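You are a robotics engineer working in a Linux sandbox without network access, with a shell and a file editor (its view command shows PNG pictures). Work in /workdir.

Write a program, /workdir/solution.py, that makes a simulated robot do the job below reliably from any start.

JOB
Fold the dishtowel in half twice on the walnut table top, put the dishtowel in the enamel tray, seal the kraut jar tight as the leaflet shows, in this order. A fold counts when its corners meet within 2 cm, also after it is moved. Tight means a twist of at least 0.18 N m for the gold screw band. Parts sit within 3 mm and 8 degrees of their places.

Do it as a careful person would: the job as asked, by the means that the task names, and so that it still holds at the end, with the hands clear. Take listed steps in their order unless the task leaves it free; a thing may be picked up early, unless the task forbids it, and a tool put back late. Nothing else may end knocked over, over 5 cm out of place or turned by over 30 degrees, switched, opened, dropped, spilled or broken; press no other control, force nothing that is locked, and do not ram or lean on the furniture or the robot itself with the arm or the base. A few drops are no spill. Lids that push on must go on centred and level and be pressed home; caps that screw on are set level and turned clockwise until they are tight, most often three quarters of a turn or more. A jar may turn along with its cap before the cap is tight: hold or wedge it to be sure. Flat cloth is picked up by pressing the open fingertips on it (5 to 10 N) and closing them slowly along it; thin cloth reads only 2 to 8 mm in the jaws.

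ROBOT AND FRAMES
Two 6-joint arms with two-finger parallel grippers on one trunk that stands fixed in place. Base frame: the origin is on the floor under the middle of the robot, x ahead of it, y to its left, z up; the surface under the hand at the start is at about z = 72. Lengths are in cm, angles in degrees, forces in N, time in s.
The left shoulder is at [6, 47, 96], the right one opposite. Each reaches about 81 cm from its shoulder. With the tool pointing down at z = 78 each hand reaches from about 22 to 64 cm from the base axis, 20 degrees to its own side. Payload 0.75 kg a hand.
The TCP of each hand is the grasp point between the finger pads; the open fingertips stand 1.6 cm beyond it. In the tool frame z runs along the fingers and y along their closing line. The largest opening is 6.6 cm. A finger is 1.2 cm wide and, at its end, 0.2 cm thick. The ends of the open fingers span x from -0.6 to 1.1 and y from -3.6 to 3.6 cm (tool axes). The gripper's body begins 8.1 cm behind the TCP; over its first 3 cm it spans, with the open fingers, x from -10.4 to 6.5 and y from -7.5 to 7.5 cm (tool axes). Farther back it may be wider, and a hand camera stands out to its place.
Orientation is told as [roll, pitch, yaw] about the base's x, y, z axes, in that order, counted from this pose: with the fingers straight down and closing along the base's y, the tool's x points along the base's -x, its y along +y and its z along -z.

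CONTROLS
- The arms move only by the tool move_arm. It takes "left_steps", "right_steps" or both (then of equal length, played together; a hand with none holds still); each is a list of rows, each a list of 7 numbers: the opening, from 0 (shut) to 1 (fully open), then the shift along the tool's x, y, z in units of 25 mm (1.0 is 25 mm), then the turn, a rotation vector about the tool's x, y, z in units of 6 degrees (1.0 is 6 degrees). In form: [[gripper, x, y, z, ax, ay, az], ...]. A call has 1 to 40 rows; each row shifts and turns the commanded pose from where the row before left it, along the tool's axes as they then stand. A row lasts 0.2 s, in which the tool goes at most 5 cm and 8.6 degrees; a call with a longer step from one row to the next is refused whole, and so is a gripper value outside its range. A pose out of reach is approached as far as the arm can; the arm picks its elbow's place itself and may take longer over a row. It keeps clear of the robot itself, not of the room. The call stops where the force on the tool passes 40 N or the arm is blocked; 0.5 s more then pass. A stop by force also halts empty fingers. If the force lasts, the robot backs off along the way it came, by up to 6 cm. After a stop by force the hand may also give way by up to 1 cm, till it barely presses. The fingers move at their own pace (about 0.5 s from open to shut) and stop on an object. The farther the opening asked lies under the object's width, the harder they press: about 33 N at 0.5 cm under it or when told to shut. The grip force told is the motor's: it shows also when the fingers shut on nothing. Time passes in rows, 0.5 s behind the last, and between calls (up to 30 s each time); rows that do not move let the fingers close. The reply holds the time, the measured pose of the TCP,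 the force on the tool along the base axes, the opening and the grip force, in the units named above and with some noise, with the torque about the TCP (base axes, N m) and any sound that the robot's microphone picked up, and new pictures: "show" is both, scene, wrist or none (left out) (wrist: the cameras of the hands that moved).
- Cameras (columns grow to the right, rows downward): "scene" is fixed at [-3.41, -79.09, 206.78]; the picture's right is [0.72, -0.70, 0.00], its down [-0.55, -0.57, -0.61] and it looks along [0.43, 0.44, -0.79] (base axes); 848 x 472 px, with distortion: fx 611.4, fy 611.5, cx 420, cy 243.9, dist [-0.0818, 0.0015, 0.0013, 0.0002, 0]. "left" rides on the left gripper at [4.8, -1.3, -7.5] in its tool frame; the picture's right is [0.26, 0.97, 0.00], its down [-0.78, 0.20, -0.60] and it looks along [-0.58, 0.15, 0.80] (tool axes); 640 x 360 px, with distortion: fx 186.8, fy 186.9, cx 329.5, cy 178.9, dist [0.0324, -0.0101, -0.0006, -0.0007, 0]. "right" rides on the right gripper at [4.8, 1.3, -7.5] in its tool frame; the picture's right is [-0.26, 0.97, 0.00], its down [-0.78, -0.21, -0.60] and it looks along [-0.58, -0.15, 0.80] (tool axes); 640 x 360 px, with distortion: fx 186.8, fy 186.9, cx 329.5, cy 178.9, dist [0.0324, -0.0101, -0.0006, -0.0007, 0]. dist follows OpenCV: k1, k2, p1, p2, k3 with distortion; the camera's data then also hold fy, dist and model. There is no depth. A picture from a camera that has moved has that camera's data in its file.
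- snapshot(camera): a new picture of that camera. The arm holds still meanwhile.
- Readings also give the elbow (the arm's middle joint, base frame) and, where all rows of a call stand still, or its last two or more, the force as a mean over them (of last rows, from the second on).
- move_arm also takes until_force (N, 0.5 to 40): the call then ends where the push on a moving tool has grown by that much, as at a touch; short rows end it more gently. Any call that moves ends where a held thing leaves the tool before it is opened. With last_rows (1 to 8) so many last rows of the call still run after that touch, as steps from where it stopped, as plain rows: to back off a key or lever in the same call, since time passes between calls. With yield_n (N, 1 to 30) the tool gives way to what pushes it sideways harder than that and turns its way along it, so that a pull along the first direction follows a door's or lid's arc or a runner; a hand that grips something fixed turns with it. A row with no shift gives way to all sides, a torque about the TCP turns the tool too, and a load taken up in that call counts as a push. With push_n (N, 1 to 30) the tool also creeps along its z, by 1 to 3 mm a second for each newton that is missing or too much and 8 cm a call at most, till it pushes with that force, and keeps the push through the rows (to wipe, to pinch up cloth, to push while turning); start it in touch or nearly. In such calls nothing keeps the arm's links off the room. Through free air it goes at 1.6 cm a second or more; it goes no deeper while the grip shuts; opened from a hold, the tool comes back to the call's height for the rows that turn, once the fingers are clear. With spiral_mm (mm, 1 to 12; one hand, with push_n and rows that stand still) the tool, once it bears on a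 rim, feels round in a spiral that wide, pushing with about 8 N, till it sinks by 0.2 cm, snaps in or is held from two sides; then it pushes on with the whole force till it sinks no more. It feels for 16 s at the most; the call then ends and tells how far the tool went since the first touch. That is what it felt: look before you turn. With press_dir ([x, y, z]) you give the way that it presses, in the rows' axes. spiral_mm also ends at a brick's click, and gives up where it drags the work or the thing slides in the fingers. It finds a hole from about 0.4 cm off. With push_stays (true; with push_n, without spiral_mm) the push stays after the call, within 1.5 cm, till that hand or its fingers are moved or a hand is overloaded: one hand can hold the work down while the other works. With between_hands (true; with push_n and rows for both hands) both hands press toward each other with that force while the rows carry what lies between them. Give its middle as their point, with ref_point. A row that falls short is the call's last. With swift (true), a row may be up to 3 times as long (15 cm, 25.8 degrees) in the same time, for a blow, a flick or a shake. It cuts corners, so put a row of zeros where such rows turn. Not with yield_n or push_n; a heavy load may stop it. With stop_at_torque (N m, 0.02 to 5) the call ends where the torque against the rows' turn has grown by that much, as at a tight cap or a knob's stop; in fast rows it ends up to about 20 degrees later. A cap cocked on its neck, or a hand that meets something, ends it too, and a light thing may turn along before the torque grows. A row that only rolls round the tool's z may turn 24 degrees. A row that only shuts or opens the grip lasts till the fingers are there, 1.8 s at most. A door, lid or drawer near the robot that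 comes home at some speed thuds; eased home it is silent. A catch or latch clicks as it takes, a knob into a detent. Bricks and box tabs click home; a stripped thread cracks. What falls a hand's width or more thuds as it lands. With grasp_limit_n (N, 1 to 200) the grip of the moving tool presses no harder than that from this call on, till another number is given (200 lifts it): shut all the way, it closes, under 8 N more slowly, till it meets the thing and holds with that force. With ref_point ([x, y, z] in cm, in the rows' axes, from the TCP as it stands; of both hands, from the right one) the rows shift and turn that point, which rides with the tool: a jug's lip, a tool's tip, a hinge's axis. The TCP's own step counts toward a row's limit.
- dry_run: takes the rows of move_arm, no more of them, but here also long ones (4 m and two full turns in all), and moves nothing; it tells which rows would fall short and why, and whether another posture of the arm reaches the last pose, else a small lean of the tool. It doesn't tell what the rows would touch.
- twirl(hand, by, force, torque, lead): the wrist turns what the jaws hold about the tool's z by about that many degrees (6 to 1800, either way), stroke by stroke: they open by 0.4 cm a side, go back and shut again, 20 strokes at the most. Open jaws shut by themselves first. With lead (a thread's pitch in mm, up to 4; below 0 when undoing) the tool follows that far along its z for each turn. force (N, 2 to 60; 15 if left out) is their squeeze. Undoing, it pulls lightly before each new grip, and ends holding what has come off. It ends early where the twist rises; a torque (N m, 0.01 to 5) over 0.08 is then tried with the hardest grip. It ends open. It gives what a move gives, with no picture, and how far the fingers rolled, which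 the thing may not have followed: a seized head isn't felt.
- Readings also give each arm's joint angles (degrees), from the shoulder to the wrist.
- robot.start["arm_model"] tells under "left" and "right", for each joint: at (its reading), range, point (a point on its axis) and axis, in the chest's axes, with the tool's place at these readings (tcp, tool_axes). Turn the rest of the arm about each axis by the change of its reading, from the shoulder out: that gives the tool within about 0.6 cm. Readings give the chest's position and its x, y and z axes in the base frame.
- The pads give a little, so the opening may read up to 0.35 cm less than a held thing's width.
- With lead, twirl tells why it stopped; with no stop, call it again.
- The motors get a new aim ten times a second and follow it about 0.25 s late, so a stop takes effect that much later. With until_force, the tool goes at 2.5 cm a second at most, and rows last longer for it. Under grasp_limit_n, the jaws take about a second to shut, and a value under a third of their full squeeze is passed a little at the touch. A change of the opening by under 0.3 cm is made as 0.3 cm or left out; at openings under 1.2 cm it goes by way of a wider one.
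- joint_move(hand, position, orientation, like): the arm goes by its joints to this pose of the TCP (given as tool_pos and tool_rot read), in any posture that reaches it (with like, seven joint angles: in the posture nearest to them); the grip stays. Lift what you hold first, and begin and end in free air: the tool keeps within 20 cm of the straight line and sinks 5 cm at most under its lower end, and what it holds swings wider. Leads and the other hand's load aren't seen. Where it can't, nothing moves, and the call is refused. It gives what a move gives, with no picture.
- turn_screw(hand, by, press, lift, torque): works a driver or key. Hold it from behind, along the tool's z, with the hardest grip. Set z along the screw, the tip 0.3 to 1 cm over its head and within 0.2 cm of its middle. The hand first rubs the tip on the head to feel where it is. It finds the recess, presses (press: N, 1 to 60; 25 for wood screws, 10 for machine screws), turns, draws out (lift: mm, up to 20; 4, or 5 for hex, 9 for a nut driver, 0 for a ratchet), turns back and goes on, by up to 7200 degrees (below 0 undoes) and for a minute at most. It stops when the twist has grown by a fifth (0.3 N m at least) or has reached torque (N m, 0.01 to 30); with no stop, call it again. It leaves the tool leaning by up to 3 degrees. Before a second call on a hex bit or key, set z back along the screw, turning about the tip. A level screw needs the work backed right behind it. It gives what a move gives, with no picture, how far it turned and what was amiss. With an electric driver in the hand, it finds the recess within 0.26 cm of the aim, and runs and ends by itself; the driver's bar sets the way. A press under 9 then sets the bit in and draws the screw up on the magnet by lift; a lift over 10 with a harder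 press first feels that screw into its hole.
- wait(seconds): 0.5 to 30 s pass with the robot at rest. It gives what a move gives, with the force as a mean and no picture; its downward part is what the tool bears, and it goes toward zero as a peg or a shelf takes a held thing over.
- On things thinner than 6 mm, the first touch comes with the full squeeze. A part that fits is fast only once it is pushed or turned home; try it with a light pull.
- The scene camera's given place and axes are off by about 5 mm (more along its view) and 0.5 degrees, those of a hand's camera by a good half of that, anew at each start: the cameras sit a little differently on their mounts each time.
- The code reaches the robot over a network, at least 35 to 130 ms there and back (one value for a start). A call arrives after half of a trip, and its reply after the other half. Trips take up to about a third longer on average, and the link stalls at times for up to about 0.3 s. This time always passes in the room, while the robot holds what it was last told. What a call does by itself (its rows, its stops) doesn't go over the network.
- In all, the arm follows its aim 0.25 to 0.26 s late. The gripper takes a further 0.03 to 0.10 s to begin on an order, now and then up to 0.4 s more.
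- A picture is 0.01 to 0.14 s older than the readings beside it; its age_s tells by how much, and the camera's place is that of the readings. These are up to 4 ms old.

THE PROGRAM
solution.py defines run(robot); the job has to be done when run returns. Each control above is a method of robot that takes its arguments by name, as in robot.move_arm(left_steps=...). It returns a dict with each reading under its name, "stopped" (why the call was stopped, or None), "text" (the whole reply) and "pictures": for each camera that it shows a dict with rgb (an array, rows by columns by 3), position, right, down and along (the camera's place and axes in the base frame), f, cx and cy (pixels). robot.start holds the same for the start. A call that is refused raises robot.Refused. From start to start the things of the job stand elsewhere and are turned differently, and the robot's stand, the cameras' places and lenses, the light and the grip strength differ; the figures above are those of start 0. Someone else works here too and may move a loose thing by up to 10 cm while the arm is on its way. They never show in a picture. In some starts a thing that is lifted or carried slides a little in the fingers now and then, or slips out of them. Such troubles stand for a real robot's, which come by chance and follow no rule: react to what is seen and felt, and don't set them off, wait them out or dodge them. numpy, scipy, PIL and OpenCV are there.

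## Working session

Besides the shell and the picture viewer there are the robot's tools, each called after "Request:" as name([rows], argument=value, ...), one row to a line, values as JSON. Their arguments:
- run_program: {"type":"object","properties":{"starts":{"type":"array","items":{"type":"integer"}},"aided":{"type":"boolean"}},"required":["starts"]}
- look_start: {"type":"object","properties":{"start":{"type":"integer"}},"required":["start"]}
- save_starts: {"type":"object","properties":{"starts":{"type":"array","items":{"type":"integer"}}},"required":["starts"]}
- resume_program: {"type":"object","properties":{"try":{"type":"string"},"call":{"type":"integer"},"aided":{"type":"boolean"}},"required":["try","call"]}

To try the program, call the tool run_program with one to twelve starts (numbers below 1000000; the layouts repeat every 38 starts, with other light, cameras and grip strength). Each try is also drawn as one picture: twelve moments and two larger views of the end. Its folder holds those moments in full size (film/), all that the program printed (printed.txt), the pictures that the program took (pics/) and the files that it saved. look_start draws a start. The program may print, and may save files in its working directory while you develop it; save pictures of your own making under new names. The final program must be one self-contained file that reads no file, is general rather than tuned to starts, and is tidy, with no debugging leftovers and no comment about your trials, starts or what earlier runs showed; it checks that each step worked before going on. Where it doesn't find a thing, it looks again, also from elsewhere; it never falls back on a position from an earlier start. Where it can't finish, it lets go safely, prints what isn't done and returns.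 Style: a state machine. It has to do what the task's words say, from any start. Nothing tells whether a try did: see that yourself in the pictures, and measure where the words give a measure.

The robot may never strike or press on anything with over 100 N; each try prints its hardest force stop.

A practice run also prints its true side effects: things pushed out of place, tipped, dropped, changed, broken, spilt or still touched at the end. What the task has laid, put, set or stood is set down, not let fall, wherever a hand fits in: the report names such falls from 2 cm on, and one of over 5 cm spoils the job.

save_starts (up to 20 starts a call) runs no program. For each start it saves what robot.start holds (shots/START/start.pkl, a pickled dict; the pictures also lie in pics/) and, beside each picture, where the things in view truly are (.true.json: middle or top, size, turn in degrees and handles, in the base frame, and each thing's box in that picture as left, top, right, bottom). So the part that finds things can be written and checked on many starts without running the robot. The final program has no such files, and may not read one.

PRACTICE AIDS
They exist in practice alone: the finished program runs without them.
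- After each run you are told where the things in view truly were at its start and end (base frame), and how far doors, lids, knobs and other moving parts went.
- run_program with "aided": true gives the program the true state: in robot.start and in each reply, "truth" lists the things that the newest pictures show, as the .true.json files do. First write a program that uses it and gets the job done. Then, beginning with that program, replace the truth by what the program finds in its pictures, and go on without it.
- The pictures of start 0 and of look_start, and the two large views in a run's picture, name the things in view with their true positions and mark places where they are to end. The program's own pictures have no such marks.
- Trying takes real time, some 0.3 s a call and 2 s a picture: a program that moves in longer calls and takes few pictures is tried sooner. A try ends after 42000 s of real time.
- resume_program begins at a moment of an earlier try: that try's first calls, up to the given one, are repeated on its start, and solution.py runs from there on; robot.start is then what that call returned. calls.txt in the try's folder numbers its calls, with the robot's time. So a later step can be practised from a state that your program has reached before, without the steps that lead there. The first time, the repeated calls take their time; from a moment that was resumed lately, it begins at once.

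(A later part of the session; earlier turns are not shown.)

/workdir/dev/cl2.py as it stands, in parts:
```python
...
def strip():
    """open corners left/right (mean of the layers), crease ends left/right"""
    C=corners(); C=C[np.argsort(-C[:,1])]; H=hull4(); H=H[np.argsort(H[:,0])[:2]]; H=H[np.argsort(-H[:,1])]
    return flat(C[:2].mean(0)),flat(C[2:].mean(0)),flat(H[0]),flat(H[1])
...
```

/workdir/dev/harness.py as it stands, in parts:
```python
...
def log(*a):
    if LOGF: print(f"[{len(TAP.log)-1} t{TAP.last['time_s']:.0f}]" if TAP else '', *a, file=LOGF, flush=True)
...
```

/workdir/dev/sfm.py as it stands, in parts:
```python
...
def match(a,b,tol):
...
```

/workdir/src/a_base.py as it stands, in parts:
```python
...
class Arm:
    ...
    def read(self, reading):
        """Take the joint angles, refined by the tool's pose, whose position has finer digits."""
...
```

```bash
cd /workdir; sed -n '/STATE jar/,$p' runs/035_start1/log.txt | cut -c1-170 | head -190
```

```text
[78 t206] STATE jar
[80 t211] route [65.31 22.26 72.49] [35.83  6.33 73.2 ] 33
[81 t214] low look jar [65.2 22.4 77.9] lean 0 m0.57 err [-0.22  0.12  0.17] T0
[84 t218] at grasp 0.07 [7.22 0.09 9.38] [ 9.3 -4.7 -1.7]
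[85 t219] gripped 5.08
[85 t219] jar lifts 0.7000000000000028
[86 t220] jar up [ 0.13 -0.17 -0.34]
[87 t227] jar there [ 0.36 -0.01  0.4 ] 5.08 [-6.1 15.1 -3. ]
[91 t232] STATE locate_jar
[95 t239] locate [-0.17  0.07  0.  ] 0.81 jar [36.1  6.6 77.8] lean 1 m0.00 err [-0.28  0.09  0.1 ] T0
[95 t239] STATE fetch
[98 t248] inspected weight [49.  18.5 73.1] lean 0 m0.80 err [-0.17  0.1   0.05] T0
[99 t251] low look weight [49.1 18.6 73. ] lean 0 m0.79 err [-0.12  0.16 -0.01] T0
[104 t257] at grasp 0.24 [0.12 0.18 2.67] [ 7.5 -4.8 -1.3]
[105 t259] gripped 0.88
[106 t260] load [0.1  0.04 2.69] [ 0.01 -0.01 -1.  ] merit 0.33 w 0.88 weight [49.  18.6 74.7] lean 1 m0.33 err [-0.2   0.14 -0.12] T0
[107 t263] STATE line_up
[110 t266] side [-0.09  0.01  0.23] 0.83
[110 t266] still there [-0. -0.  0.] 0.6 [-0.09  0.01  0.23]
[110 t266] load [0.07 0.05 2.41] [ 0.14 -0.01 -0.99] merit 0.4 w 0.88 weight [35.6  6.7 85.6] lean 7 m0.40 err [-0.39  0.18  0.08] T1
[115 t273] STATE insert
[115 t273] over [-0.06 -0.07  0.34] [ 2.4 -3.2 -0.7] [-0.2 -0.2] z11.4 T8
[116 t275] down [ 0.1   0.1  -0.41] [ 6.7  -7.77  1.79] [0. 0.] z10.6 T8
[117 t277] sunk [ 0.11  0.07 -1.99] [ 10.13 -11.43   8.82] [0. 0.] z9.1 T8
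[121 t282] let go [0.1 0.1] z9.2 T0
[121 t282] STATE finish
[125 t288] locate [0.04 0.04 0.  ] 0.78 jar [36.1  6.6 77.8] lean 1 m0.00 err [-0.27  0.11  0.09] T0
[126 t288] side [-0.12  0.02  0.16] 0.82
[126 t288] examined [-0.39 -0.95  0.1 ] weight [35.6  5.6 82.3] lean 0 m0.15 err [-0.86 -0.96  0.12] T0 [0.1 0.1] z9.2 T0
[126 t288] STATE fetch
[129 t298] inspected gasket [72.9 33.8 74.6] lean 0 m1.07 err [-0.25  0.08  0.17] T0
[130 t300] low look gasket [72.9 33.8 74.6] lean 0 m0.95 err [-0.2   0.1   0.15] T0
[132 t302] at grasp 0.08 [0.68 0.03 1.56] [-2.5  0.2  0.1]
[133 t304] gripped 4.95
[134 t305] load [0.67 0.05 1.57] [-0.64 -0.   -0.77] merit 0.95 w 4.95 gasket [73.  33.8 76.6] lean 1 m0.95 err [-0.2   0.13  0.11] T0
[135 t310] STATE line_up
[138 t313] side [-0.09  0.01  0.23] 0.77
[138 t313] still there [ 0.15 -0.    0.  ] 0.54 [ 0.03 -0.01  0.07]
[138 t313] load [0.7  0.04 1.53] [-0.64  0.   -0.77] merit 0.68 w 4.95 gasket [35.7  6.7 84.5] lean 0 m0.68 err [-0.25  0.17  0.06] T1
[143 t319] STATE insert
[143 t319] over [ 0.03 -0.02  0.28] [ 1.2 -2.3 -2.3] [-0.2 -0.1] z11.7 T0
[144 t321] down [ 0.04 -0.16  0.32] [ 1.79 -6.32  1.3 ] [-0.1 -0.2] z11.7 T0
[148 t326] let go [-0.3 -0.2] z11.1 T5
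[148 t326] STATE finish
[152 t333] locate [ 0.02 -0.    0.  ] 0.66 jar [36.1  6.6 77.8] lean 1 m0.00 err [-0.28  0.09  0.08] T0
[153 t333] side [-0.06  0.01  0.23] 0.77
[153 t333] examined [-0.18 -0.11  0.3 ] gasket [35.8  6.5 83.7] lean 5 m1.05 err [-0.28  0.17  0.15] T5 [-0.3 -0.2] z11.1 T5
[153 t333] STATE fetch
[156 t342] inspected lid [41.4 35.  73.2] lean 0 m0.73 err [-0.38  0.12  0.19] T0
[157 t346] low look lid [41.4 35.  73.1] lean 0 m0.69 err [-0.36  0.13  0.14] T0
[160 t350] at grasp 0.03 [-0.01 -0.01  2.72] [-2.   0.4 -0.4]
[161 t351] gripped 2.3
[162 t353] load [-0.02  0.03  2.76] [ 0.01 -0.   -1.  ] merit 0.63 w 2.3 lid [41.4 35.1 74.7] lean 1 m0.63 err [-0.3   0.12  0.12] T0
[163 t356] STATE line_up
[166 t360] side [-0.05  0.01  0.13] 0.62
[166 t360] still there [-0. -0.  0.] 0.61 [ 0.01  0.   -0.09]
[166 t360] load [-0.01  0.03  2.73] [ 0.01 -0.   -1.  ] merit 0.5 w 2.3 lid [36.   6.5 85.3] lean 0 m0.50 err [-0.38  0.18  0.03] T0
[171 t366] STATE insert
[171 t366] over [ 0.1  -0.09  0.32] [ 5.7 -8.7 -0.4] [ 0.  -0.2] z11.8 T1
[172 t367] down [ 0.06 -0.04 -0.09] [-0.95  1.21  4.4 ] [-0.1 -0.1] z11.4 T1
[176 t372] let go [-0.1 -0.1] z11.0 T5
[176 t372] STATE finish
[180 t378] locate [ 0.   -0.02  0.  ] 0.52 jar [36.1  6.6 77.8] lean 1 m0.00 err [-0.29  0.06  0.1 ] T0
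[181 t378] side [-0.01  0.    0.09] 0.58
[181 t378] examined [ 0.02 -0.02  0.16] lid [36.   6.6 84.4] lean 6 m0.58 err [-0.29  0.16  0.07] T5 [-0.1 -0.1] z11.0 T5
[181 t378] STATE fetch
[184 t386] inspected band [36.6 20.2 73. ] lean 0 m1.07 err [-0.19  0.14  0.07] T0
[185 t390] low look band [36.7 20.2 72.9] lean 0 m1.02 err [-0.14  0.13 -0.01] T0
[192 t398] at grasp 0.23 [-0.05 -0.03  1.88] [-0.1 -1.  -3.6]
[193 t399] gripped 5.71
[194 t401] load [0.06 0.01 1.8 ] [ 0.02 -0.   -1.  ] merit 0.79 w 5.71 band [36.6 20.3 74.9] lean 1 m0.79 err [-0.31  0.16  0.07] T0
[195 t406] STATE line_up
[198 t409] side [ 0.02 -0.01  0.1 ] 0.51
[198 t409] still there [-0. -0.  0.] 0.32 [ 0.03 -0.01  0.01]
[198 t409] load [0.07 0.01 1.79] [ 0.01 -0.   -1.  ] merit 0.67 w 5.71 band [36.1  6.7 85.9] lean 0 m0.67 err [-0.36  0.12 -0.01] T0
[203 t415] STATE insert
[203 t415] over [-0.02  0.03  0.23] [-0.4  1.6 -0.8] [0. 0.] z12.3 T0
[204 t417] down [-0.08  0.02 -0.39] [ 5.23 -7.19  1.01] [0. 0.] z11.7 T0
[205 t418] sunk [-0.05 -0.05 -0.48] [ 3.53 -3.09 11.7 ] [ 0.  -0.1] z11.6 T0
[205 t418] TROUBLE insert the band does not go in
[205 t418] STATE regain_part
[206 t420] STATE line_up
[210 t428] locate [-0.04 -0.    0.  ] 0.33 jar [36.   6.6 77.8] lean 1 m0.00 err [-0.35  0.08  0.1 ] T0
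[213 t434] side [-0.03  0.01  0.07] 0.5
[213 t434] still there [-0. -0.  0.] 0.32 [-0.05  0.01 -0.03]
[213 t434] load [ 0.04 -0.01  1.8 ] [ 0.01 -0.   -1.  ] merit 0.7 w 5.65 band [36.   6.7 85.9] lean 0 m0.70 err [-0.38  0.08  0.03] T0
[215 t436] STATE insert
[215 t436] over [-0.02  0.02  0.27] [ 1.4 -1.4 -1. ] [-0.1  0. ] z12.3 T0
[216 t438] down [ 0.03 -0.05 -0.08] [ 4.24 -7.05  1.55] [0. 0.] z12.0 T0
[217 t442] stir 0.25 [-0.01  0.12 -0.2 ] [-6.4  7.4 -2.2] [0.  0.1] z11.9 T0
[218 t446] stir 0.33 [-0.04  0.02 -0.21] [ 1.7 -2.7  1. ] [-0.1  0. ] z11.9 T0
[219 t448] sunk [ 0.    0.04 -1.11] [ 8.04 -9.87  7.97] [0. 0.] z11.0 T0
[219 t448] STATE screw
[221 t451] twist 110 6 37 -0.14 -0.37 [ 0.18 -0.09  0.05] [-5.5  6.3 11.8] -94.0 77.0 [0.  0.1] z10.9 T0
[223 t454] twist 110 6 -73 -0.15 -0.55 [-0.25  0.1   0.09] [-9.9 11.8 11.1] 155.0 77.0 [0. 0.] z10.7 T0
[225 t457] twist 86.79342009207336 6 -160 -0.13 -0.69 [0.3  0.35 0.06] [ 6.2 -7.3 18.6] 69.0 77.0 [0. 0.] z10.7 T0
[229 t462] let go [0. 0.] z10.7 T0
[229 t462] STATE screw
[231 t467] low look band [36.   6.6 83.6] lean 0 m0.94 err [-0.38  0.13  0.03] T0
[237 t474] at grasp 0.08 [-0.01  0.06  2.13] [-0.6  0.9 -1.1]
[238 t476] gripped 5.63
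[240 t478] twist 60 6 93 -0.08 -0.62 [0.21 0.01 0.07] [-1.1  1.3 15.5] 9.0 77.0 [0. 0.] z10.6 T0
[242 t481] twist 60 6 33 -0.04 -0.68 [0.23 0.2  0.09] [ 3.9 -4.6 17.9] -51.0 77.0 [0. 0.] z10.5 T0
[244 t483] twist 60 6 -26 -0.1 -0.78 [0.43 0.16 0.08] [-2.2  3.2 14.3] -111.0 77.0 [0. 0.] z10.5 T0
[246 t485] twist 60 6 -86 -0.08 -0.87 [0.4  0.33 0.33] [ 3.4 -4.4 17.9] -170.0 76.0 [0. 0.] z10.4 T0
[248 t488] twist 15 12 -100 -0.14 -1.02 [ 0.11 -0.13  0.43] [-3.   4.8 19.4] 177.0 64.0 [0. 0.] z10.4 T0
[252 t493] let go [0. 0.] z10.4 T0
[252 t493] STATE finish
[256 t504] locate [-0.02  0.06  0.  ] 0.36 jar [36.1  6.7 77.8] lean 1 m0.00 err [-0.29  0.18  0.1 ] T0
[257 t504] side [-0.01 -0.    0.19] 0.34
[257 t504] examined [-0.01 -0.02  0.01] band [36.1  6.7 83.4] lean 1 m0.86 err [-0.33  0.18  0.13] T0 [0. 0.] z10.4 T0
[257 t504] STATE fetch
[260 t513] inspected bung [59.2 29.7 73.1] lean 180 m0.86 err [-0.29  0.15  0.19] T180
[261 t518] low look bung [59.3 29.7 73.1] lean 180 m0.93 err [-0.23  0.24  0.19] T180
[267 t526] at grasp 0.14 [-0.44  0.01  0.4 ] [-2.4  0.4  2.4]
[268 t528] gripped 1.71
[269 t529] load [-0.47  0.03  0.42] [0.77 0.   0.64] merit 0.5 w 1.64 bung [58.9 30.  74.2] lean 179 m0.50 err [-0.28  0.17  0.18] T179
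[270 t535] load [-0.48  0.01  0.44] [0.78 0.   0.63] merit 0.47 w 1.64 bung [50.8 30.9 74.5] lean 89 m0.47 err [-0.27  0.18  0.04] T90
[277 t552] inspected bung [50.9 30.8 73.2] lean 90 m0.63 err [-0.36  0.18  0.1 ] T90
[278 t557] low look bung [50.9 30.7 73.2] lean 90 m0.65 err [-0.4   0.15  0.07] T90
[281 t561] at grasp 0.06 [ 1.58 -0.01  2.18] [ 2.1 -0.1 -0.3]
[282 t564] gripped 1.64
[283 t565] load [ 1.38 -0.03  2.51] [-0.77  0.   -0.64] merit 0.46 w 1.6 bung [50.9 30.6 74.5] lean 90 m0.46 err [-0.39 -0.01 -0.27] T90
[284 t570] STATE line_up
[287 t574] side [-0.04  0.    0.19] 0.4
[287 t574] still there [-0. -0.  0.] 0.29 [-0.03  0.01  0.01]
[287 t574] load [ 1.4  -0.03  2.48] [-0.76  0.   -0.65] merit 0.34 w 1.6 bung [36.1  7.  86.7] lean 1 m0.34 err [-0.19  0.09  0.1 ] T3
[290 t577] STATE insert
[290 t577] over [-0.03  0.01  0.27] [-0.6  0.7 -1. ] [-0.1  0.1] z13.4 T2
[291 t579] down [-0.02 -0.03 -0.21] [ 2.09 -7.28  2.6 ] [-0.1  0.1] z12.9 T2
[292 t581] sunk [ 0.01 -0.09 -0.47] [ 0.78 -1.41  8.87] [-0.1  0. ] z12.6 T2
[292 t581] TROUBLE insert the bung does not go in
[292 t581] STATE regain_part
[293 t582] STATE line_up
[297 t590] locate [-0.02 -0.04  0.  ] 0.41 jar [36.1  6.6 77.8] lean 1 m0.00 err [-0.31  0.14  0.1 ] T0
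[300 t594] side [-0.05  0.01  0.18] 0.4
[300 t594] still there [-0. -0.  0.] 0.26 [-0.02  0.   -0.01]
[300 t594] load [ 1.72 -0.04  2.42] [-0.74  0.01 -0.67] merit 0.37 w 1.58 bung [35.8  6.8 86.8] lean 1 m0.37 err [-0.53  0.13  0.17] T2
[305 t600] STATE insert
[305 t600] over [0.02 0.02 0.25] [-0.1  2.7 -1.6] [0.2 0.1] z13.3 T1
[306 t602] down [ 0.03  0.04 -0.04] [ 0.8 -4.2  3.8] [0.2 0.1] z13.0 T1
[307 t606] stir 0.25 [-0.14  0.02 -0.2 ] [ 1.7 -5.6  3. ] [0.  0.1] z12.9 T0
[308 t610] stir 0.33 [-0.13 -0.   -0.28] [-1.2 -3.4  3. ] [0.  0.1] z12.8 T0
[309 t612] sunk [-0.13 -0.03 -0.45] [ 0.21 -2.22  9.46] [0. 0.] z12.6 T1
[309 t612] TROUBLE insert the bung does not go in
[309 t612] STATE regain_part
[310 t614] STATE line_up
[314 t621] locate [0.   0.06 0.  ] 0.38 jar [36.1  6.7 77.8] lean 1 m0.00 err [-0.31  0.2   0.1 ] T0
[317 t625] side [-0.07  0.01  0.23] 0.41
[317 t625] still there [-0. -0.  0.] 0.3 [-0.02  0.    0.05]
[317 t625] load [ 1.74 -0.07  2.38] [-0.74  0.01 -0.67] merit 0.35 w 1.58 bung [36.2  6.7 87.2] lean 1 m0.35 err [-0.6   0.1   0.15] T1
[322 t631] STATE insert
[322 t631] over [0.04 0.03 0.27] [-1.   1.4 -0.6] [0.3 0.1] z13.3 T1
[323 t633] down [ 0.01 -0.07 -0.  ] [ 0.63 -2.05  6.15] [0.3 0. ] z13.1 T1
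[324 t637] stir 0.25 [-0.27 -0.01 -0.25] [-0.9  3.4  0.1] [0. 0.] z12.8 T0
[325 t639] sunk [-0.2  -0.12 -0.48] [ 0.55 -2.94  9.44] [0. 0.] z12.6 T1
[325 t639] TROUBLE insert the bung does not go in
[325 t639] STATE regain_part
[326 t640] STATE line_up
[330 t648] locate [-0.11  0.17  0.  ] 0.38 jar [36.   6.9 77.8] lean 1 m0.00 err [-0.32  0.16  0.1 ] T0
[333 t652] side [-0.08  0.01  0.22] 0.4
[333 t652] still there [-0. -0.  0.] 0.26 [-0.    0.   -0.01]
[333 t652] load [ 1.73 -0.07  2.39] [-0.74  0.01 -0.67] merit 0.3 w 1.58 bung [35.9  7.  86.7] lean 1 m0.30 err [-0.56  0.08  0.27] T2
[337 t657] STATE insert
[337 t657] over [-0.01  0.01  0.26] [-0.1 -0.3 -2. ] [0.2 0.1] z13.1 T2
[338 t659] down [ 0.06 -0.11  0.13] [-0.92 -2.08  7.16] [0.3 0. ] z13.0 T1
[339 t663] stir 0.25 [-0.18  0.11 -0.17] [0.2 2.4 2.5] [0.  0.2] z12.7 T2
[340 t667] stir 0.33 [-0.06  0.06 -0.24] [-2.8  3.8  4.3] [0.1 0.1] z12.7 T2
[341 t668] sunk [-0.06 -0.06 -0.38] [-0.96 -1.71 11.76] [0.1 0. ] z12.5 T2
[341 t668] TROUBLE insert the bung does not go in
[341 t668] STATE regain_part
[342 t670] STATE line_up
[346 t678] locate [0.02 0.15 0.  ] 0.37 jar [36.   7.  77.8] lean 1 m0.00 err [-0.31  0.11  0.1 ] T0
[349 t682] side [-0.07  0.01  0.18] 0.4
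[349 t682] still there [-0. -0.  0.] 0.26 [ 0.01 -0.   -0.03]
[349 t682] load [ 1.63 -0.09  1.96] [-0.92  0.01 -0.4 ] merit 0.34 w 1.57 bung [36.   7.1 87.1] lean 18 m0.34 err [-0.7  0.1  0.8] T1
[354 t690] STATE insert
[354 t690] over [ 0.02 -0.11  0.41] [-1.8  3.3  4.6] [ 0.5 -0.1] z12.7 T18
[355 t692] down [ 0.04 -0.14  0.35] [-5.05  6.35 10.27] [ 0.5 -0.1] z12.7 T19
[356 t696] stir 0.25 [-0.04 -0.1   0.25] [-2.8  2.6  8.2] [0.5 0. ] z12.6 T23
[357 t700] stir 0.33 [ 0.01 -0.08  0.23] [-1.8  0.5  8.4] [ 0.4 -0.1] z12.6 T24
[358 t704] stir 0.40 [-0.16 -0.02  0.12] [-3.6 -0.1  6.8] [0.3 0. ] z12.5 T27
[359 t708] stir 0.47 [ 0.05 -0.06  0.15] [-3.   0.5  8.5] [0.4 0. ] z12.5 T28
[360 t712] stir 0.55 [ 0.06 -0.    0.1 ] [-1.9 -0.3  6.5] [0.4 0. ] z12.5 T30
[361 t717] stir 0.62 [-0.21  0.06 -0.08] [-4.  -2.1  5.4] [0.2 0.1] z12.3 T36
[362 t721] stir 0.70 [ 0.11  0.09 -0.05] [-2.8  2.7  7.2] [0.5 0.1] z12.4 T41
[362 t721] TROUBLE insert the bung does not go in
[362 t721] STATE regain_part
[363 t722] STATE line_up
[367 t730] locate [ 0.23 -0.    0.  ] 0.39 jar [36.2  7.  77.8] lean 1 m0.00 err [-0.27  0.11  0.1 ] T0
```

```bash
cd /workdir; cat > dev/sl.py <<'E'
import sys,re
# compact sealing log: sl.py RUNDIR from to [skip tags]
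L=open(f'/workdir/runs/{sys.argv[1]}/log.txt').read().split('\n'); a,b=int(sys.argv[2]),int(sys.argv[3]); skip=set((sys.argv[4] if len(sys.argv)>4 else 'STATE,side,still,locate,low,at').split(','))
for l in L:
    m=re.match(r'\[(\d+) t(\d+)\] +(\S+)(.*)',l)
    if m and a<=int(m[1])<=b and m[3] not in skip:
        r=re.sub(r'\s+',' ',m[4]); r=re.sub(r'\[ ','[',r); r=re.sub(r' \]',']',r); r=re.sub(r'(?<![\d])0\.(\d)',r'.\1',r); r=re.sub(r'; the commanded.*|\(the readings.*','',r)
        print(m[1],m[3],r.strip()[:150])
    elif not m and l.strip() and b>900: print(l[:150])
E
python3 dev/sl.py 035_start0 60 345
```

```text
60 over REL c0(+.7,+.2) c3(-.7,-.2) c2(-.9,-.1) c1(-1.0,-.2) max 1.8 z [.6, .5, 1.0, .8] top 78.6 m [53.6, -41.0] w .38
63 packet REL c0(+.7,+.0) c3(-.7,-.0) c2(-.5,+.0) c1(-.6,-.0) max 1.5 z [.6, .5, 1.0, .8] top 75.7 m [53.2, -40.8] w 6.55
64 packet REL c0(+.7,+.0) c3(-.7,-.0) c2(-.5,+.0) c1(-.6,-.0) max 1.5 z [.6, .5, 1.0, .8] top 75.7 m [53.2, -40.8] w 6.55
64 fitted [65.32 -43.36] 134 20.0 14.0 corners at [9.96 7.05] [[52.6, -40.3, 72.6], [65.8, -54.7, 74.1], [75.9, -44.7, 75.6], [64.0, -31.0, 72.7]]
67 route [67.66 20.69 72.36] [40.83 12.33 73.2] 29
71 gripped 5.07
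71 jar lifts .7000000000000028
72 jar up [.01 -.12 -.52]
73 STOP stopped in row 14 (left hand): the held thing left the tool
73 TROUBLE jar a move was cut short: stopped in row 14 (left hand): the held thing left the tool
78 route [58.38 15.97 72.34] [40.83 12.33 73.2] 20
85 gripped 5.05
85 jar lifts .7000000000000028
86 jar up [.21 -.14 .3]
87 jar there [.13 -.04 .06] 5.05 [8.4 -9.6 -12.3]
98 inspected weight [48.2 36.5 72.9] lean 0 m.84 err [-.18 .04 -.06] T0
106 gripped .89
107 load [.09 .05 2.6] [-0. -0. -1.] merit .46 w .89 weight [48. 36.6 74.2] lean 1 m.46 err [-.14 -.02 -.06] T0
111 load [.11 .1 2.6] [-.01 -0. -1.] merit .4 w .89 weight [41.1 12.8 85.4] lean 1 m.40 err [-.05 -.17 -.18] T1
114 over [-.01 .03 .23] [1.8 -2. -.5] [-.1 0.] z11.8 T1
115 down [.01 .01 -.25] [2.68 -2.95 1.4] [-.1 0.] z11.3 T1
116 sunk [.03 .07 -2.38] [8.18 -9.14 5.24] [-.1 0.] z9.2 T0
120 let go [-.1 0.] z9.2 T0
125 examined [-.48 -1.02 .28] weight [40.3 11.6 82.4] lean 0 m.20 err [-.47 -1.18 .18] T0 [-.1 0.] z9.2 T0
128 inspected gasket [68.2 36.8 74.3] lean 0 m1.13 err [-.15 .21 -.06] T0
134 gripped 5.03
135 load [.64 .08 1.78] [-.42 -0. -.91] merit 1.06 w 5.03 gasket [68.2 36.8 76.4] lean 1 m1.06 err [-.21 .1 -.11] T0
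139 load [.63 .09 1.77] [-.41 -0. -.91] merit .71 w 5.03 gasket [40.8 12.6 84.5] lean 1 m.71 err [.02 -.11 -.15] T0
144 over [-.04 0. .15] [-1.9 3.5 -.5] [-.1 0.] z11.7 T1
145 down [.13 -.07 -.02] [1.7 -3.48 4.49] [0. -.1] z11.5 T0
149 let go [.1 -.2] z11.1 T5
154 examined [.22 -.26 .11] gasket [41. 12.4 83.4] lean 2 m.99 err [-.03 -.19 -.2] T5 [.1 -.2] z11.1 T5
165 centred [0. 0.] z11.2 T2
170 examined [.1 -.07 .05] gasket [40.7 12.6 83.3] lean 4 m.96 err [-.1 -.23 -.15] T2 [0. 0.] z11.2 T2
173 inspected lid [51.1 16.7 73.8] lean 0 m.57 err [-.41 .73 .83] T0
182 gripped 2.23
183 load [-.21 .08 3.5] [.02 -0. -1.] merit .63 w 2.23 lid [51.4 16.1 75.] lean 1 m.63 err [-.08 .08 -.03] T0
187 load [-.26 .09 3.6] [.02 -0. -1.] merit .47 w 2.23 lid [40.5 12.7 85.1] lean 0 m.47 err [-.15 -.14 -.18] T1
192 over [.03 -.01 .29] [-1.2 1.5 -1.3] [-.1 -.1] z11.7 T1
193 down [.01 0. .12] [5.84 -5.73 2.74] [-.1 0.] z11.6 T1
197 let go [0. 0.] z11.1 T2
202 examined [.12 .04 -.07] lid [40.8 12.7 84.] lean 1 m.45 err [-.04 -.12 -.24] T2 [0. 0.] z11.1 T2
205 inspected band [53.2 51.2 73.] lean 0 m1.08 err [-.33 .01 .15] T0
212 gripped 5.62
213 load [.04 .04 2.03] [.02 -0. -1.] merit .8 w 5.62 band [52.9 51.2 74.8] lean 1 m.80 err [-.38 -.03 .14] T0
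217 load [.05 .06 2.03] [.02 -.01 -1.] merit .68 w 5.62 band [41. 13.1 85.8] lean 1 m.68 err [-.11 -.33 -.11] T1
222 over [-.07 .12 .17] [-1.9 2.6 -1.7] [-.1 .4] z12.2 T1
223 down [-.02 -.12 -.04] [-.45 .12 1.4] [0. .2] z11.9 T2
224 stir .25 [-.08 -.04 -.11] [3.9 -4.8 3.3] [-.1 .3] z11.8 T1
225 stir .33 [-.04 -.07 -.16] [6. -6.4 3.2] [0. .2] z11.8 T2
226 stir .40 [-.11 .01 -.19] [-5.1 3.3 -.8] [.1 .2] z11.7 T2
227 stir .47 [-.06 -.03 -.22] [1. -2.7 1.7] [.1 .2] z11.7 T2
228 sunk [-.12 -.12 -.83] [3.41 -4.18 5.27] [.1 .1] z11.1 T2
230 twist 110 6 43 -.15 -.32 [-.42 .01 .09] [-7.5 9.5 9.4] 31.0 85.0 [0. 0.] z10.9 T0
232 twist 110 6 -67 -.11 -.44 [-.24 .29 .04] [1.2 -1.7 2.6] -79.0 84.0 [-.1 0.] z10.7 T1
234 twist 93.17857895688412 6 -160 -.19 -.72 [.04 .45 .15] [5.9 -5.6 12.5] -172.0 84.0 [0. 0.] z10.6 T0
238 let go [0. 0.] z10.7 T0
247 gripped 5.62
249 twist 60 6 95 -.1 -.7 [.08 .3 .08] [2.9 -3.7 16.6] 128.0 83.0 [0. 0.] z10.6 T0
251 twist 60 6 35 -.06 -.77 [-.17 .2 .07] [-4.9 7.1 12.5] 68.0 83.0 [0. 0.] z10.5 T0
253 twist 60 6 -24 -.06 -.84 [.12 .34 .14] [2.8 -2.9 18.3] 8.0 83.0 [0. 0.] z10.5 T0
255 twist 60 6 -83 -.09 -.95 [.15 .11 .4] [-6.5 6.6 12.4] -51.0 78.0 [0. 0.] z10.4 T0
257 twist 15 12 -98 -.2 -1.16 [.21 .3 .56] [2.8 -2.6 22.1] -62.0 68.0 [0. 0.] z10.4 T0
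261 let go [0. 0.] z10.4 T0
266 examined [.07 -.03 -.03] band [41. 12.5 83.2] lean 0 m.81 err [-.04 -.16 -.1] T0 [0. 0.] z10.4 T0
269 inspected bung [49.9 29. 72.9] lean 0 m.89 err [-.15 .01 -.04] T0
273 gripped 1.62
274 load [.01 .03 2.72] [.01 -0. -1.] merit .64 w 1.59 bung [49.9 29. 74.6] lean 0 m.64 err [-.15 -.05 -.1] T0
278 load [.01 .02 2.7] [.01 -0. -1.] merit .42 w 1.59 bung [40.9 12.6 86.7] lean 0 m.42 err [-.01 -.19 -.17] T0
283 over [-.07 .02 .31] [-7.7 6.7 -3.4] [-.1 .1] z13.4 T1
284 down [.07 .02 -.23] [8.12 -7.71 4.56] [0. .1] z12.9 T0
285 sunk [.12 -.06 -.5] [5.42 -6.02 11.77] [0. 0.] z12.7 T1
285 TROUBLE insert the bung does not go in
300 load [.01 .04 2.66] [.01 -0. -1.] merit .4 w 1.56 bung [38.8 10.8 86.8] lean 0 m.40 err [.01 -.26 -.18] T1
305 over [-.01 .03 .23] [-.3 .9 -2.9] [0. 0.] z13.4 T1
306 down [.03 .05 -.23] [6.38 -6.56 3.49] [0. 0.] z12.9 T1
307 sunk [-0. -.05 -.54] [4.35 -5.8 10.31] [0. -.1] z12.7 T1
307 TROUBLE insert the bung does not go in
321 load [.37 .03 2.97] [-.13 -0. -.99] merit .45 w 1.54 bung [38.4 10.9 86.4] lean 8 m.45 err [-.25 -.15 .02] T1
325 over [-.01 .03 .26] [.5 -1.4 -.4] [.2 .1] z13.1 T7
326 down [-.01 -.05 0.] [5.16 -8.36 8.3] [.2 0.] z12.9 T8
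327 stir .25 [-.09 .04 -.04] [1.3 -3.2 5.2] [.1 .1] z12.8 T9
328 stir .33 [-.06 0. -.04] [1.6 -4.1 6.4] [.2 0.] z12.8 T10
329 stir .40 [.02 .07 -.03] [-.3 -.4 2.3] [.3 .1] z12.8 T12
330 stir .47 [-.04 .11 -.05] [-.2 -.1 2.5] [.3 .1] z12.7 T15
331 stir .55 [.19 -.06 -.02] [2.1 -2.8 3.] [.5 0.] z12.7 T16
332 stir .62 [-.15 .15 -.07] [-1.7 1.8 2.3] [.2 .2] z12.7 T18
333 stir .70 [.09 -.11 -.04] [-.2 .2 1.4] [.5 -.1] z12.7 T19
333 TROUBLE insert the bung does not go in
341 load [-.29 .01 2.88] [.17 0. -.98] merit .37 w 1.54 bung [38.9 11. 86.7] lean 17 m.37 err [-.08 -.23 -.06] T18
345 over [-.04 -.03 .24] [-4.1 5. -1.9] [-.1 0.] z13.2 T2
```

```bash
cd /workdir; python3 dev/sl.py 035_start11 66 470 STATE,side,still,low,at,inspected | cut -c1-135 | awk '$1>92'
```

```text
100 locate [-.02 -.04 0.] .66 jar [35.1 7.5 77.8] lean 0 m.00 err [-.08 .05 .09] T0
103 load [0. .13 2.45] [-.01 0. -1.] merit .38 w .89 weight [35.1 7.5 85.5] lean 1 m.38 err [.14 .06 .02] T1
108 over [-.01 -.11 .31] [-1.5 2.1 -2.2] [-.2 -.2] z11.7 T1
109 down [.05 -.07 .01] [7.5 -11.03 7.96] [-.1 -.2] z11.4 T1
110 stir .25 [.09 .13 -.13] [-2.5 3.6 -.8] [-.1 .1] z11.3 T1
111 stir .33 [.13 .19 -.2] [3.8 -3.2 2.6] [-.1 .1] z11.2 T1
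112 stir .40 [.11 .19 -.2] [-.3 1.4 .7] [-.1 .1] z11.2 T1
113 sunk [.08 .09 -2.28] [6.27 -10.8 7.97] [-.1 0.] z9.2 T0
117 let go [-.1 0.] z9.2 T0
121 locate [-.02 -0. 0.] .75 jar [35.1 7.5 77.8] lean 0 m.00 err [-.08 .05 .09] T0
122 examined [-.58 -1. .32] weight [34.5 6.5 82.6] lean 1 m.22 err [-.57 -.96 .38] T0 [-.1 0.] z9.2 T0
132 gripped 4.94
133 load [-.03 .09 1.64] [.01 -0. -1.] merit 1.05 w 4.94 gasket [59. 39.5 76.1] lean 1 m1.05 err [-.35 .22 -.24] T0
134 STOP stopped in row 19 (left hand): the held thing left the tool
134 TROUBLE fetch a move was cut short: stopped in row 19 (left hand): the held thing left the tool
139 locate [-.04 .02 0.] .59 jar [35.1 7.6 77.8] lean 0 m.00 err [-.11 .08 .1] T0
143 load [-.08 .11 2.75] [.06 0. -1.] merit .27 w .0 gasket [35.2 7.6 83.6] lean 3 m.27 err [-.51 -2.03 .69] T42
143 TROUBLE line_up the gasket has slipped out
150 locate [0. -.06 0.] .67 jar [35.1 7.5 77.8] lean 0 m.00 err [-.07 .04 .1] T0
151 examined [-.19 .19 -.09] gasket [35. 7.7 83.4] lean 2 m.35 err [-4.44 -8.39 11.16] T180 [4.2 8.6] z.0 T180
162 centred [4.3 8.4] z.0 T180
166 locate [-.17 .17 0.] .68 jar [35. 7.7 77.8] lean 0 m.00 err [-.13 .02 .1] T0
167 examined [-.16 .12 -.08] gasket [34.8 7.8 83.4] lean 1 m.34 err [-4.56 -8.26 11.18] T180 [4.3 8.4] z.0 T180
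175 gripped 2.26
176 load [-.05 .1 2.71] [0. 0. -1.] merit .58 w 2.26 lid [30.3 24.8 74.7] lean 0 m.58 err [-.16 .02 -.04] T0
180 load [-.03 .11 2.65] [0. 0. -1.] merit .43 w 2.26 lid [35.1 7.7 85.7] lean 0 m.43 err [-.01 .14 .06] T0
185 over [-.06 .1 .22] [2. -2.1 -.9] [-.2 0.] z11.7 T0
186 down [.06 -.11 .15] [4.19 -7.13 1.65] [0. -.2] z11.6 T1
190 let go [0. .1] z11.0 T0
194 locate [.06 -.09 0.] .49 jar [35.1 7.7 77.8] lean 0 m.00 err [-.04 -.04 .11] T0
195 examined [.14 .12 -.15] lid [35.2 7.8 84.1] lean 1 m.56 err [.05 -.04 .06] T0 [0. .1] z11.0 T0
205 gripped 5.71
206 load [-.06 .02 2.01] [.02 -0. -1.] merit .74 w 5.71 band [36.1 43.9 74.7] lean 1 m.74 err [-.33 .05 -.14] T1
210 load [-.04 .05 2.] [.02 -0. -1.] merit .62 w 5.66 band [35.7 8.2 85.9] lean 2 m.62 err [-.07 .01 -.13] T2
215 over [.05 .01 .33] [-.8 .1 -1.6] [.1 .1] z12.4 T2
216 down [-.08 -.06 -.33] [2.54 -3.67 1.47] [0. 0.] z11.7 T2
217 sunk [0. -.15 -1.12] [9.12 -12.1 6.38] [0. 0.] z11.0 T0
219 twist 110 6 40 -.19 -.45 [-.14 .03 .02] [-2.9 4.4 11.8] 130.0 -81.0 [0. 0.] z10.9 T0
221 twist 110 6 -70 -.27 -.77 [.02 .33 .11] [-2.8 5.5 14.5] 21.0 -82.0 [0. 0.] z10.7 T0
223 twist 89.80712793694752 6 -160 -.12 -.91 [.05 .28 .08] [-1.4 1.4 12.9] -69.0 -82.0 [0. 0.] z10.7 T0
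227 let go [0. 0.] z10.7 T0
233 gripped 5.64
235 twist 60 6 96 -.1 -.61 [.11 .25 .04] [1.8 -2.9 18.6] -129.0 -82.0 [0. 0.] z10.6 T0
237 twist 60 6 36 -.07 -.73 [-.19 .16 .07] [-2. 3.1 16.6] 171.0 -82.0 [0. -.1] z10.5 T0
239 twist 60 6 -24 -.09 -.89 [.18 .61 .11] [1.6 .2 17.2] 112.0 -82.0 [0. 0.] z10.5 T0
241 twist 60 6 -84 -.09 -.99 [.21 .16 .04] [-4.2 4.1 13.7] 51.0 -82.0 [0. 0.] z10.4 T0
243 twist 60 6 -144 -.09 -1.08 [-.44 -.17 .03] [-8.9 14.3 12.2] -8.0 -82.0 [0. 0.] z10.3 T0
247 let go [0. 0.] z10.3 T0
254 gripped 5.74
256 twist 60 6 97 -.24 -1.11 [.01 .16 .42] [2.4 -2.3 14.4] -62.0 -109.0 [0. 0.] z10.3 T0
258 twist 15 12 82 -.42 -1.75 [.28 .21 .42] [4.3 -9.4 20.5] -71.0 -118.0 [0. 0.] z10.3 T0
258 TROUBLE screw the fingers have slid on the band
262 let go [0. 0.] z10.3 T0
270 gripped 5.69
272 twist 60 6 97 -.3 -1.07 [-.35 -.13 .35] [-7.5 12.3 10.7] -126.0 -173.0 [0. 0.] z10.3 T0
274 twist 15 12 82 -.32 -1.49 [.44 .22 .48] [-1.1 -.9 22.3] -137.0 176.0 [0. 0.] z10.3 T0
278 let go [0. 0.] z10.3 T0
282 locate [.13 .17 0.] .37 jar [35.1 7.6 77.8] lean 0 m.00 err [-.13 -.07 .11] T0
283 examined [-.02 0. -.07] band [35.1 7.7 83.3] lean 1 m.83 err [-.06 .03 .13] T0 [0. 0.] z10.3 T0
294 gripped 1.68
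295 load [-0. .04 2.71] [-0. -0. -1.] merit .54 w 1.56 bung [32.5 20.4 74.7] lean 1 m.54 err [-.12 -.04 .04] T0
299 load [0. .03 2.66] [-0. -0. -1.] merit .37 w 1.56 bung [35.3 7.6 87.1] lean 1 m.37 err [-.01 .03 .08] T1
304 over [-.07 -.01 .31] [.5 -2.9 -1.6] [-.1 0.] z13.4 T0
305 down [.11 .06 -.24] [7.65 -11.68 7.02] [.1 .1] z12.8 T1
306 sunk [-.01 -.06 -.55] [1.15 -3.38 9.69] [0. 0.] z12.6 T6
306 TROUBLE insert the bung does not go in
311 locate [.06 -.04 0.] .46 jar [35.1 7.6 77.8] lean 0 m.00 err [-.07 -.1 .11] T0
314 load [.01 .04 2.63] [0. -0. -1.] merit .33 w 1.56 bung [35.1 7.7 87.] lean 0 m.33 err [-.06 -0. -.03] T6
315 over [0. -0. .25] [-1.8 4. -3.] [0. 0.] z13.4 T6
316 down [-.02 .01 -.25] [1.3 -2.91 1.11] [0. 0.] z12.8 T6
317 sunk [-.11 -.02 -.65] [4.53 -7.51 12.44] [-.1 -.1] z12.5 T11
321 let go [-.1 0.] z12.4 T12
325 locate [.04 -0. 0.] .41 jar [35.2 7.6 77.8] lean 0 m.00 err [-.03 -.1 .11] T0
326 examined [-.23 .08 .59] bung [35. 7.8 85.7] lean 2 m.66 err [-.14 .06 .03] T12 [-.1 0.] z12.4 T12
329 push 2 [-.02 .01 -.32] [1.44 -2.81 6.99] [-.1 0.] z12.3 T10
330 push 6 [-.16 .26 -.18] [-3.85 6. -4.66] [-.1 0.] z12.3 T10
335 locate [.02 .02 0.] .41 jar [35.2 7.6 77.8] lean 0 m.00 err [-.01 -.09 .11] T0
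336 examined [-.2 -.02 .45] bung [35. 7.7 85.6] lean 4 m.72 err [-.08 -.02 .09] T10 [-.1 0.] z12.3 T10
339 push 2 [-.04 .01 -.26] [.7 -2.41 6.8] [-.1 0.] z12.2 T9
340 push 6 [-.13 .2 -.15] [-1.26 .97 -3.25] [-.1 0.] z12.2 T9
345 locate [-.02 -0. 0.] .43 jar [35.2 7.6 77.8] lean 0 m.00 err [-.03 -.09 .11] T0
346 examined [-.16 0. .33] bung [35. 7.7 85.5] lean 3 m.74 err [-.09 .01 .07] T9 [-.1 0.] z12.2 T9
353 gripped 3.1
354 load [-2.03 .09 3.04] [.69 .01 -.73] merit .52 w 3.1 chamber [44.1 17.7 74.9] lean 91 m.52 err [.05 -.08 -.11] T90
358 load [-1.76 .11 2.82] [.68 .01 -.74] merit .45 w 3.1 chamber [35. 7.7 89.5] lean 1 m.45 err [.15 .15 .12] T1
360 over [-.05 -.01 .24] [10.2 -7.9 .2] [-.3 -.2] z14.2 T0
361 down [.03 .03 -.42] [9.08 -6.92 2.35] [-.2 -.1] z13.5 T1
362 sunk [.16 -.01 -1.14] [3.41 -3.54 5.69] [-.1 -.1] z12.7 T1
366 let go [-.2 -.3] z12.2 T6
370 locate [0. -.02 0.] .28 jar [35.2 7.6 77.8] lean 0 m.00 err [-.03 -.1 .11] T0
376 locate [.02 -.06 0.] .3 jar [35.2 7.6 77.8] lean 0 m.00 err [-.03 -.1 .11] T0
382 locate [.04 -.08 0.] .3 jar [35.2 7.6 77.8] lean 0 m.00 err [-.03 -.1 .11] T0
384 TROUBLE finish the jar does not keep its place
386 TROUBLE fetch the chamber is no longer there
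393 gripped 3.17
394 load [.08 .01 3.66] [-.02 0. -1.] merit .49 w 3.17 chamber [35. 7.4 88.9] lean 1 m.49 err [.01 .06 -.01] T4
398 load [.12 .02 3.66] [-.02 0. -1.] merit .38 w 3.17 chamber [35. 7.7 89.5] lean 0 m.38 err [-.07 .09 -.03] T4
403 over [.06 .05 .23] [-1.3 2.4 -2.8] [0. .1] z14.2 T5
404 down [.07 .06 -.07] [5.52 -7.24 7.28] [-.1 .1] z14.0 T2
405 stir .25 [-.09 -.01 -.16] [-3. 4.8 -1.3] [-.2 0.] z14.0 T2
406 stir .33 [-.08 -.03 -.19] [4.8 -7.8 3.4] [-.2 0.] z13.9 T4
407 stir .40 [-.09 .04 -.22] [-.7 .2 1.] [-.2 .1] z13.8 T4
408 sunk [-.2 .06 -1.43] [5.44 -7.16 5.79] [-.3 .1] z12.6 T4
412 let go [-.1 .1] z12.3 T3
416 locate [-.02 -.08 0.] .3 jar [35.1 7.6 77.8] lean 0 m.00 err [-.07 -.08 .11] T0
422 locate [.02 -.09 0.] .31 jar [35.2 7.6 77.8] lean 0 m.00 err [-.04 -.11 .11] T0
423 examined [.06 .17 -.03] chamber [35.1 7.8 87.1] lean 1 m.51 err [.02 .04 .16] T3 [-.1 .1] z12.3 T3
431 gripped 1.8
432 load [-.96 .1 3.84] [.27 -0. -.96] merit .63 w 1.8 bell [60.2 24.3 75.2] lean 1 m.63 err [-.29 .12 -.16] T1
436 load [-.97 .07 3.83] [.27 -0. -.96] merit .42 w 1.8 bell [35.3 7.9 91.9] lean 1 m.42 err [.14 .02 .08] T2
440 over [.03 -.02 .24] [-3.6 4. -3.] [-.2 0.] z17.7 T1
441 down [-.06 -.03 -.28] [-.56 .17 .5] [-.3 0.] z17.2 T1
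442 sunk [-.14 .05 -2.27] [8.06 -9.52 3.83] [-.3 .1] z15.2 T1
446 let go [-.1 .1] z14.7 T3
450 locate [-.04 .02 0.] .32 jar [35.1 7.6 77.8] lean 0 m.00 err [-.08 -.09 .11] T0
451 examined [.07 .03 .1] bell [35.2 7.9 88.4] lean 1 m.54 err [.08 .08 .12] T3 [-.1 .1] z14.7 T3
460 gripped 3.74
461 load [-.02 .06 2.03] [-.01 0. -1.] merit .73 w 3.74 cap [37.4 21.4 74.3] lean 0 m.73 err [-.01 -.01 -.16] T0
465 load [.08 .11 1.92] [-.05 0. -1.] merit .47 w 3.74 cap [35. 7.9 91.3] lean 2 m.47 err [.09 .13 -.08] T0
470 over [-.02 -.05 .3] [3.8 -5. 1.3] [-.3 -.1] z17.8 T3
```

```bash
cd /workdir; for s in 3 7; do echo == $s; python3 dev/sl.py 035_start$s 0 470 STATE,side,still,inspected | sed -n '/low look band/,$p' | cut -c1-135 | head -42; done
```

```text
== 3
190 low look band [33.7 47. 72.8] lean 0 m.96 err [-.24 .18 -.13] T0
195 at grasp .11 [-.03 .08 2.05] [0. .2 -.9]
196 gripped 5.63
197 load [-.06 .02 2.1] [.01 -0. -1.] merit .77 w 5.63 band [33.6 47. 74.4] lean 0 m.77 err [-.17 .22 -.28] T0
201 load [-.07 .02 2.07] [.01 -.01 -1.] merit .71 w 5.63 band [41. 16.9 85.5] lean 1 m.71 err [-.08 .32 -.32] T1
206 over [.04 -.1 .24] [0. .8 -3.] [.2 -.2] z12.2 T1
207 down [-.09 .22 -.37] [4.72 -3.12 1.61] [.1 .1] z11.6 T1
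208 sunk [-.19 .17 -.75] [9.92 -9.15 10.63] [-.1 .1] z11.3 T1
210 twist 110 6 36 -.12 -.43 [-.08 .19 .08] [-3.7 3.3 8.1] 166.0 164.0 [0. 0.] z10.9 T0
212 twist 110 6 -74 -.19 -.66 [.32 .43 -.03] [3.7 -4.7 18.3] 56.0 164.0 [0. 0.] z10.7 T0
214 twist 86.27631215727618 6 -160 -.18 -.87 [.21 .31 .07] [2.5 -3.3 20.6] -30.0 164.0 [0. 0.] z10.7 T0
218 let go [0. 0.] z10.7 T0
220 low look band [40.5 16.9 83.3] lean 0 m.93 err [-.06 .37 -.3] T0
225 at grasp .07 [0. -.06 2.13] [-3.1 2.3 -2.5]
226 gripped 5.63
228 twist 60 6 92 -.17 -.68 [-.11 -.28 -.01] [-6.1 5.1 13.3] -90.0 164.0 [0. 0.] z10.6 T0
230 twist 60 6 32 -.06 -.75 [.11 -.01 .07] [-8. 5.8 14.6] -150.0 164.0 [0. 0.] z10.5 T0
232 twist 60 6 -28 -.06 -.94 [.08 .01 .07] [2. -1.5 16.3] 150.0 164.0 [0. 0.] z10.5 T0
234 twist 60 6 -87 -.06 -1.01 [.22 .21 .3] [-3.2 3. 14.4] 90.0 164.0 [0. 0.] z10.4 T0
236 twist 15 12 -101 -.48 -1.67 [.21 .24 .42] [6. -5.3 19.5] 79.0 154.0 [0. 0.] z10.4 T0
236 TROUBLE screw the fingers have slid on the band
240 let go [0. 0.] z10.4 T0
242 low look band [40.3 17. 83.] lean 0 m.91 err [-.08 .35 -.26] T0
246 at grasp .05 [-.02 .02 2.13] [.5 -1.6 -.6]
247 gripped 5.65
249 twist 60 6 93 -.25 -1.07 [.02 .11 .31] [-1.7 1. 13.] 22.0 97.0 [0. 0.] z10.4 T0
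251 twist 15 12 79 -.5 -1.66 [.19 .16 .42] [2.5 -2.9 19.7] 10.0 86.0 [0. 0.] z10.4 T0
251 TROUBLE screw the fingers have slid on the band
255 let go [0. 0.] z10.4 T0
257 low look band [40.1 17.1 82.9] lean 0 m.91 err [-.12 .31 -.35] T0
260 at grasp .07 [-.06 .03 2.08] [-.2 -1.2 -1.1]
261 gripped 5.63
263 twist 60 6 93 -.22 -1.07 [.26 .18 .25] [-5.2 2.6 13.2] -45.0 30.0 [0. 0.] z10.4 T0
265 twist 15 12 78 -.35 -1.63 [.05 .07 .4] [.8 -1.3 18.8] -58.0 18.0 [0. 0.] z10.4 T0
265 TROUBLE screw the fingers have slid on the band
269 let go [0. 0.] z10.4 T0
271 low look band [40. 17.1 83.] lean 0 m.91 err [-.18 .38 -.33] T0
274 at grasp .06 [-.06 -.01 2.1] [-3.2 3.3 -2.1]
275 gripped 5.65
277 twist 60 6 93 -.26 -1.08 [0. -.05 .34] [-6.1 4.8 11.4] -113.0 -37.0 [0. 0.] z10.4 T0
279 twist 15 12 79 -.32 -1.73 [-.01 -.11 .42] [-3. 2. 17.7] -125.0 -49.0 [0. 0.] z10.4 T0
279 TROUBLE screw the fingers have slid on the band
== 7
180 low look band [28.2 26.3 72.8] lean 0 m.96 err [.1 .19 -.07] T0
186 at grasp .08 [-.07 -.03 2.08] [2.5 -4.1 -2.]
187 gripped 5.73
188 load [-.09 0. 2.12] [-0. 0. -1.] merit .7 w 5.73 band [28.2 26.4 74.5] lean 0 m.70 err [.09 .17 -.18] T0
192 load [-.15 .02 2.2] [0. .01 -1.] merit .63 w 5.73 band [41.6 13.7 85.7] lean 0 m.63 err [-.14 .37 -.23] T1
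197 over [.08 .03 .27] [4.7 -3. 0.] [.2 -.1] z12.6 T0
198 down [-.04 .02 -.26] [-1.01 1.24 0.] [.1 -.1] z12.0 T0
199 sunk [-.08 .02 -1.03] [4.51 -3.22 4.] [0. -.2] z10.6 T10
201 twist 110 6 45 -.14 -.66 [.3 .19 .01] [-1.4 1.7 8.9] -136.0 -3.0 [0. 0.] z10.9 T0
203 twist 110 6 -66 -.25 -1.03 [-.08 -.09 .05] [-1.8 -.6 14.1] 115.0 -3.0 [0. 0.] z10.7 T0
205 twist 94.17017704063336 6 -160 -.25 -1.36 [.26 .27 .09] [2.5 -1.7 14.8] 21.0 -3.0 [0. 0.] z10.6 T0
209 let go [0. 0.] z10.7 T0
211 low look band [41.6 13.6 83.5] lean 0 m.88 err [-.2 .17 -.11] T0
217 at grasp .06 [-0. .04 2.06] [5.3 -4.7 -.2]
218 gripped 5.73
220 twist 60 6 99 -.1 -.73 [-.07 -.04 .04] [-5.3 4.2 13.5] -38.0 -3.0 [0. 0.] z10.6 T0
222 twist 60 6 38 -.07 -.83 [.09 -.06 .06] [-6.5 6.1 12.2] -99.0 -3.0 [0. 0.] z10.5 T0
224 twist 60 6 -22 -.08 -1.16 [.33 .03 .01] [1.4 -.9 11.9] -159.0 -3.0 [0. 0.] z10.4 T0
226 twist 60 6 -81 -.15 -1.36 [.22 .12 .27] [-5. 4.6 12.3] 143.0 -9.0 [0. 0.] z10.4 T0
228 STOP stopped in row 4 (left hand): the torque grew by the amount asked
228 twist 15 12 -94 -.02 -1.89 [.08 .18 -.23] [4.5 -4. 4.8] 136.0 -16.0 [0. 0.] z10.4 T0
228 TROUBLE screw the fingers have slid on the band
232 let go [0. 0.] z10.4 T0
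234 low look band [41.6 13.6 83.3] lean 0 m.88 err [-.23 .26 -.01] T0
239 at grasp .22 [.16 -.01 1.95] [-.4 0. -.5]
240 gripped 5.73
242 twist 60 6 99 -.25 -1.24 [-.2 -.26 .29] [-6.5 6.1 10.2] 86.0 -66.0 [0. 0.] z10.4 T0
244 twist 15 12 85 -.29 -1.73 [.3 .04 .41] [10.6 -9.3 19.6] 73.0 -79.0 [0. 0.] z10.4 T0
244 TROUBLE screw the fingers have slid on the band
248 let go [0. 0.] z10.4 T0
250 low look band [41.5 13.9 83.3] lean 0 m.87 err [-.08 .24 .03] T0
256 at grasp .07 [.07 .01 2.1] [-4.4 4.7 -1.3]
257 gripped 5.69
259 twist 60 6 100 -.32 -1.26 [.2 .27 .38] [1.8 -1.5 14.1] 20.0 -132.0 [0. 0.] z10.4 T0
261 twist 15 12 85 .04 -1.88 [-.45 -.53 .4] [.1 1. 18.7] 6.0 -145.0 [0. 0.] z10.4 T0
261 TROUBLE screw the fingers have slid on the band
265 let go [0. 0.] z10.4 T0
267 low look band [41.7 14.5 83.3] lean 0 m.86 err [-.02 .26 .04] T0
271 at grasp .05 [-.05 -0. 2.09] [-5.9 4.4 -3.1]
272 gripped 5.69
274 twist 60 6 100 -.4 -1.17 [-.1 .07 .33] [-1.7 .6 11.4] -46.0 163.0 [0. 0.] z10.4 T0
276 twist 15 12 85 .01 -1.85 [-.51 -.73 .38] [-.1 2.5 15.5] -60.0 149.0 [0. 0.] z10.4 T0
```

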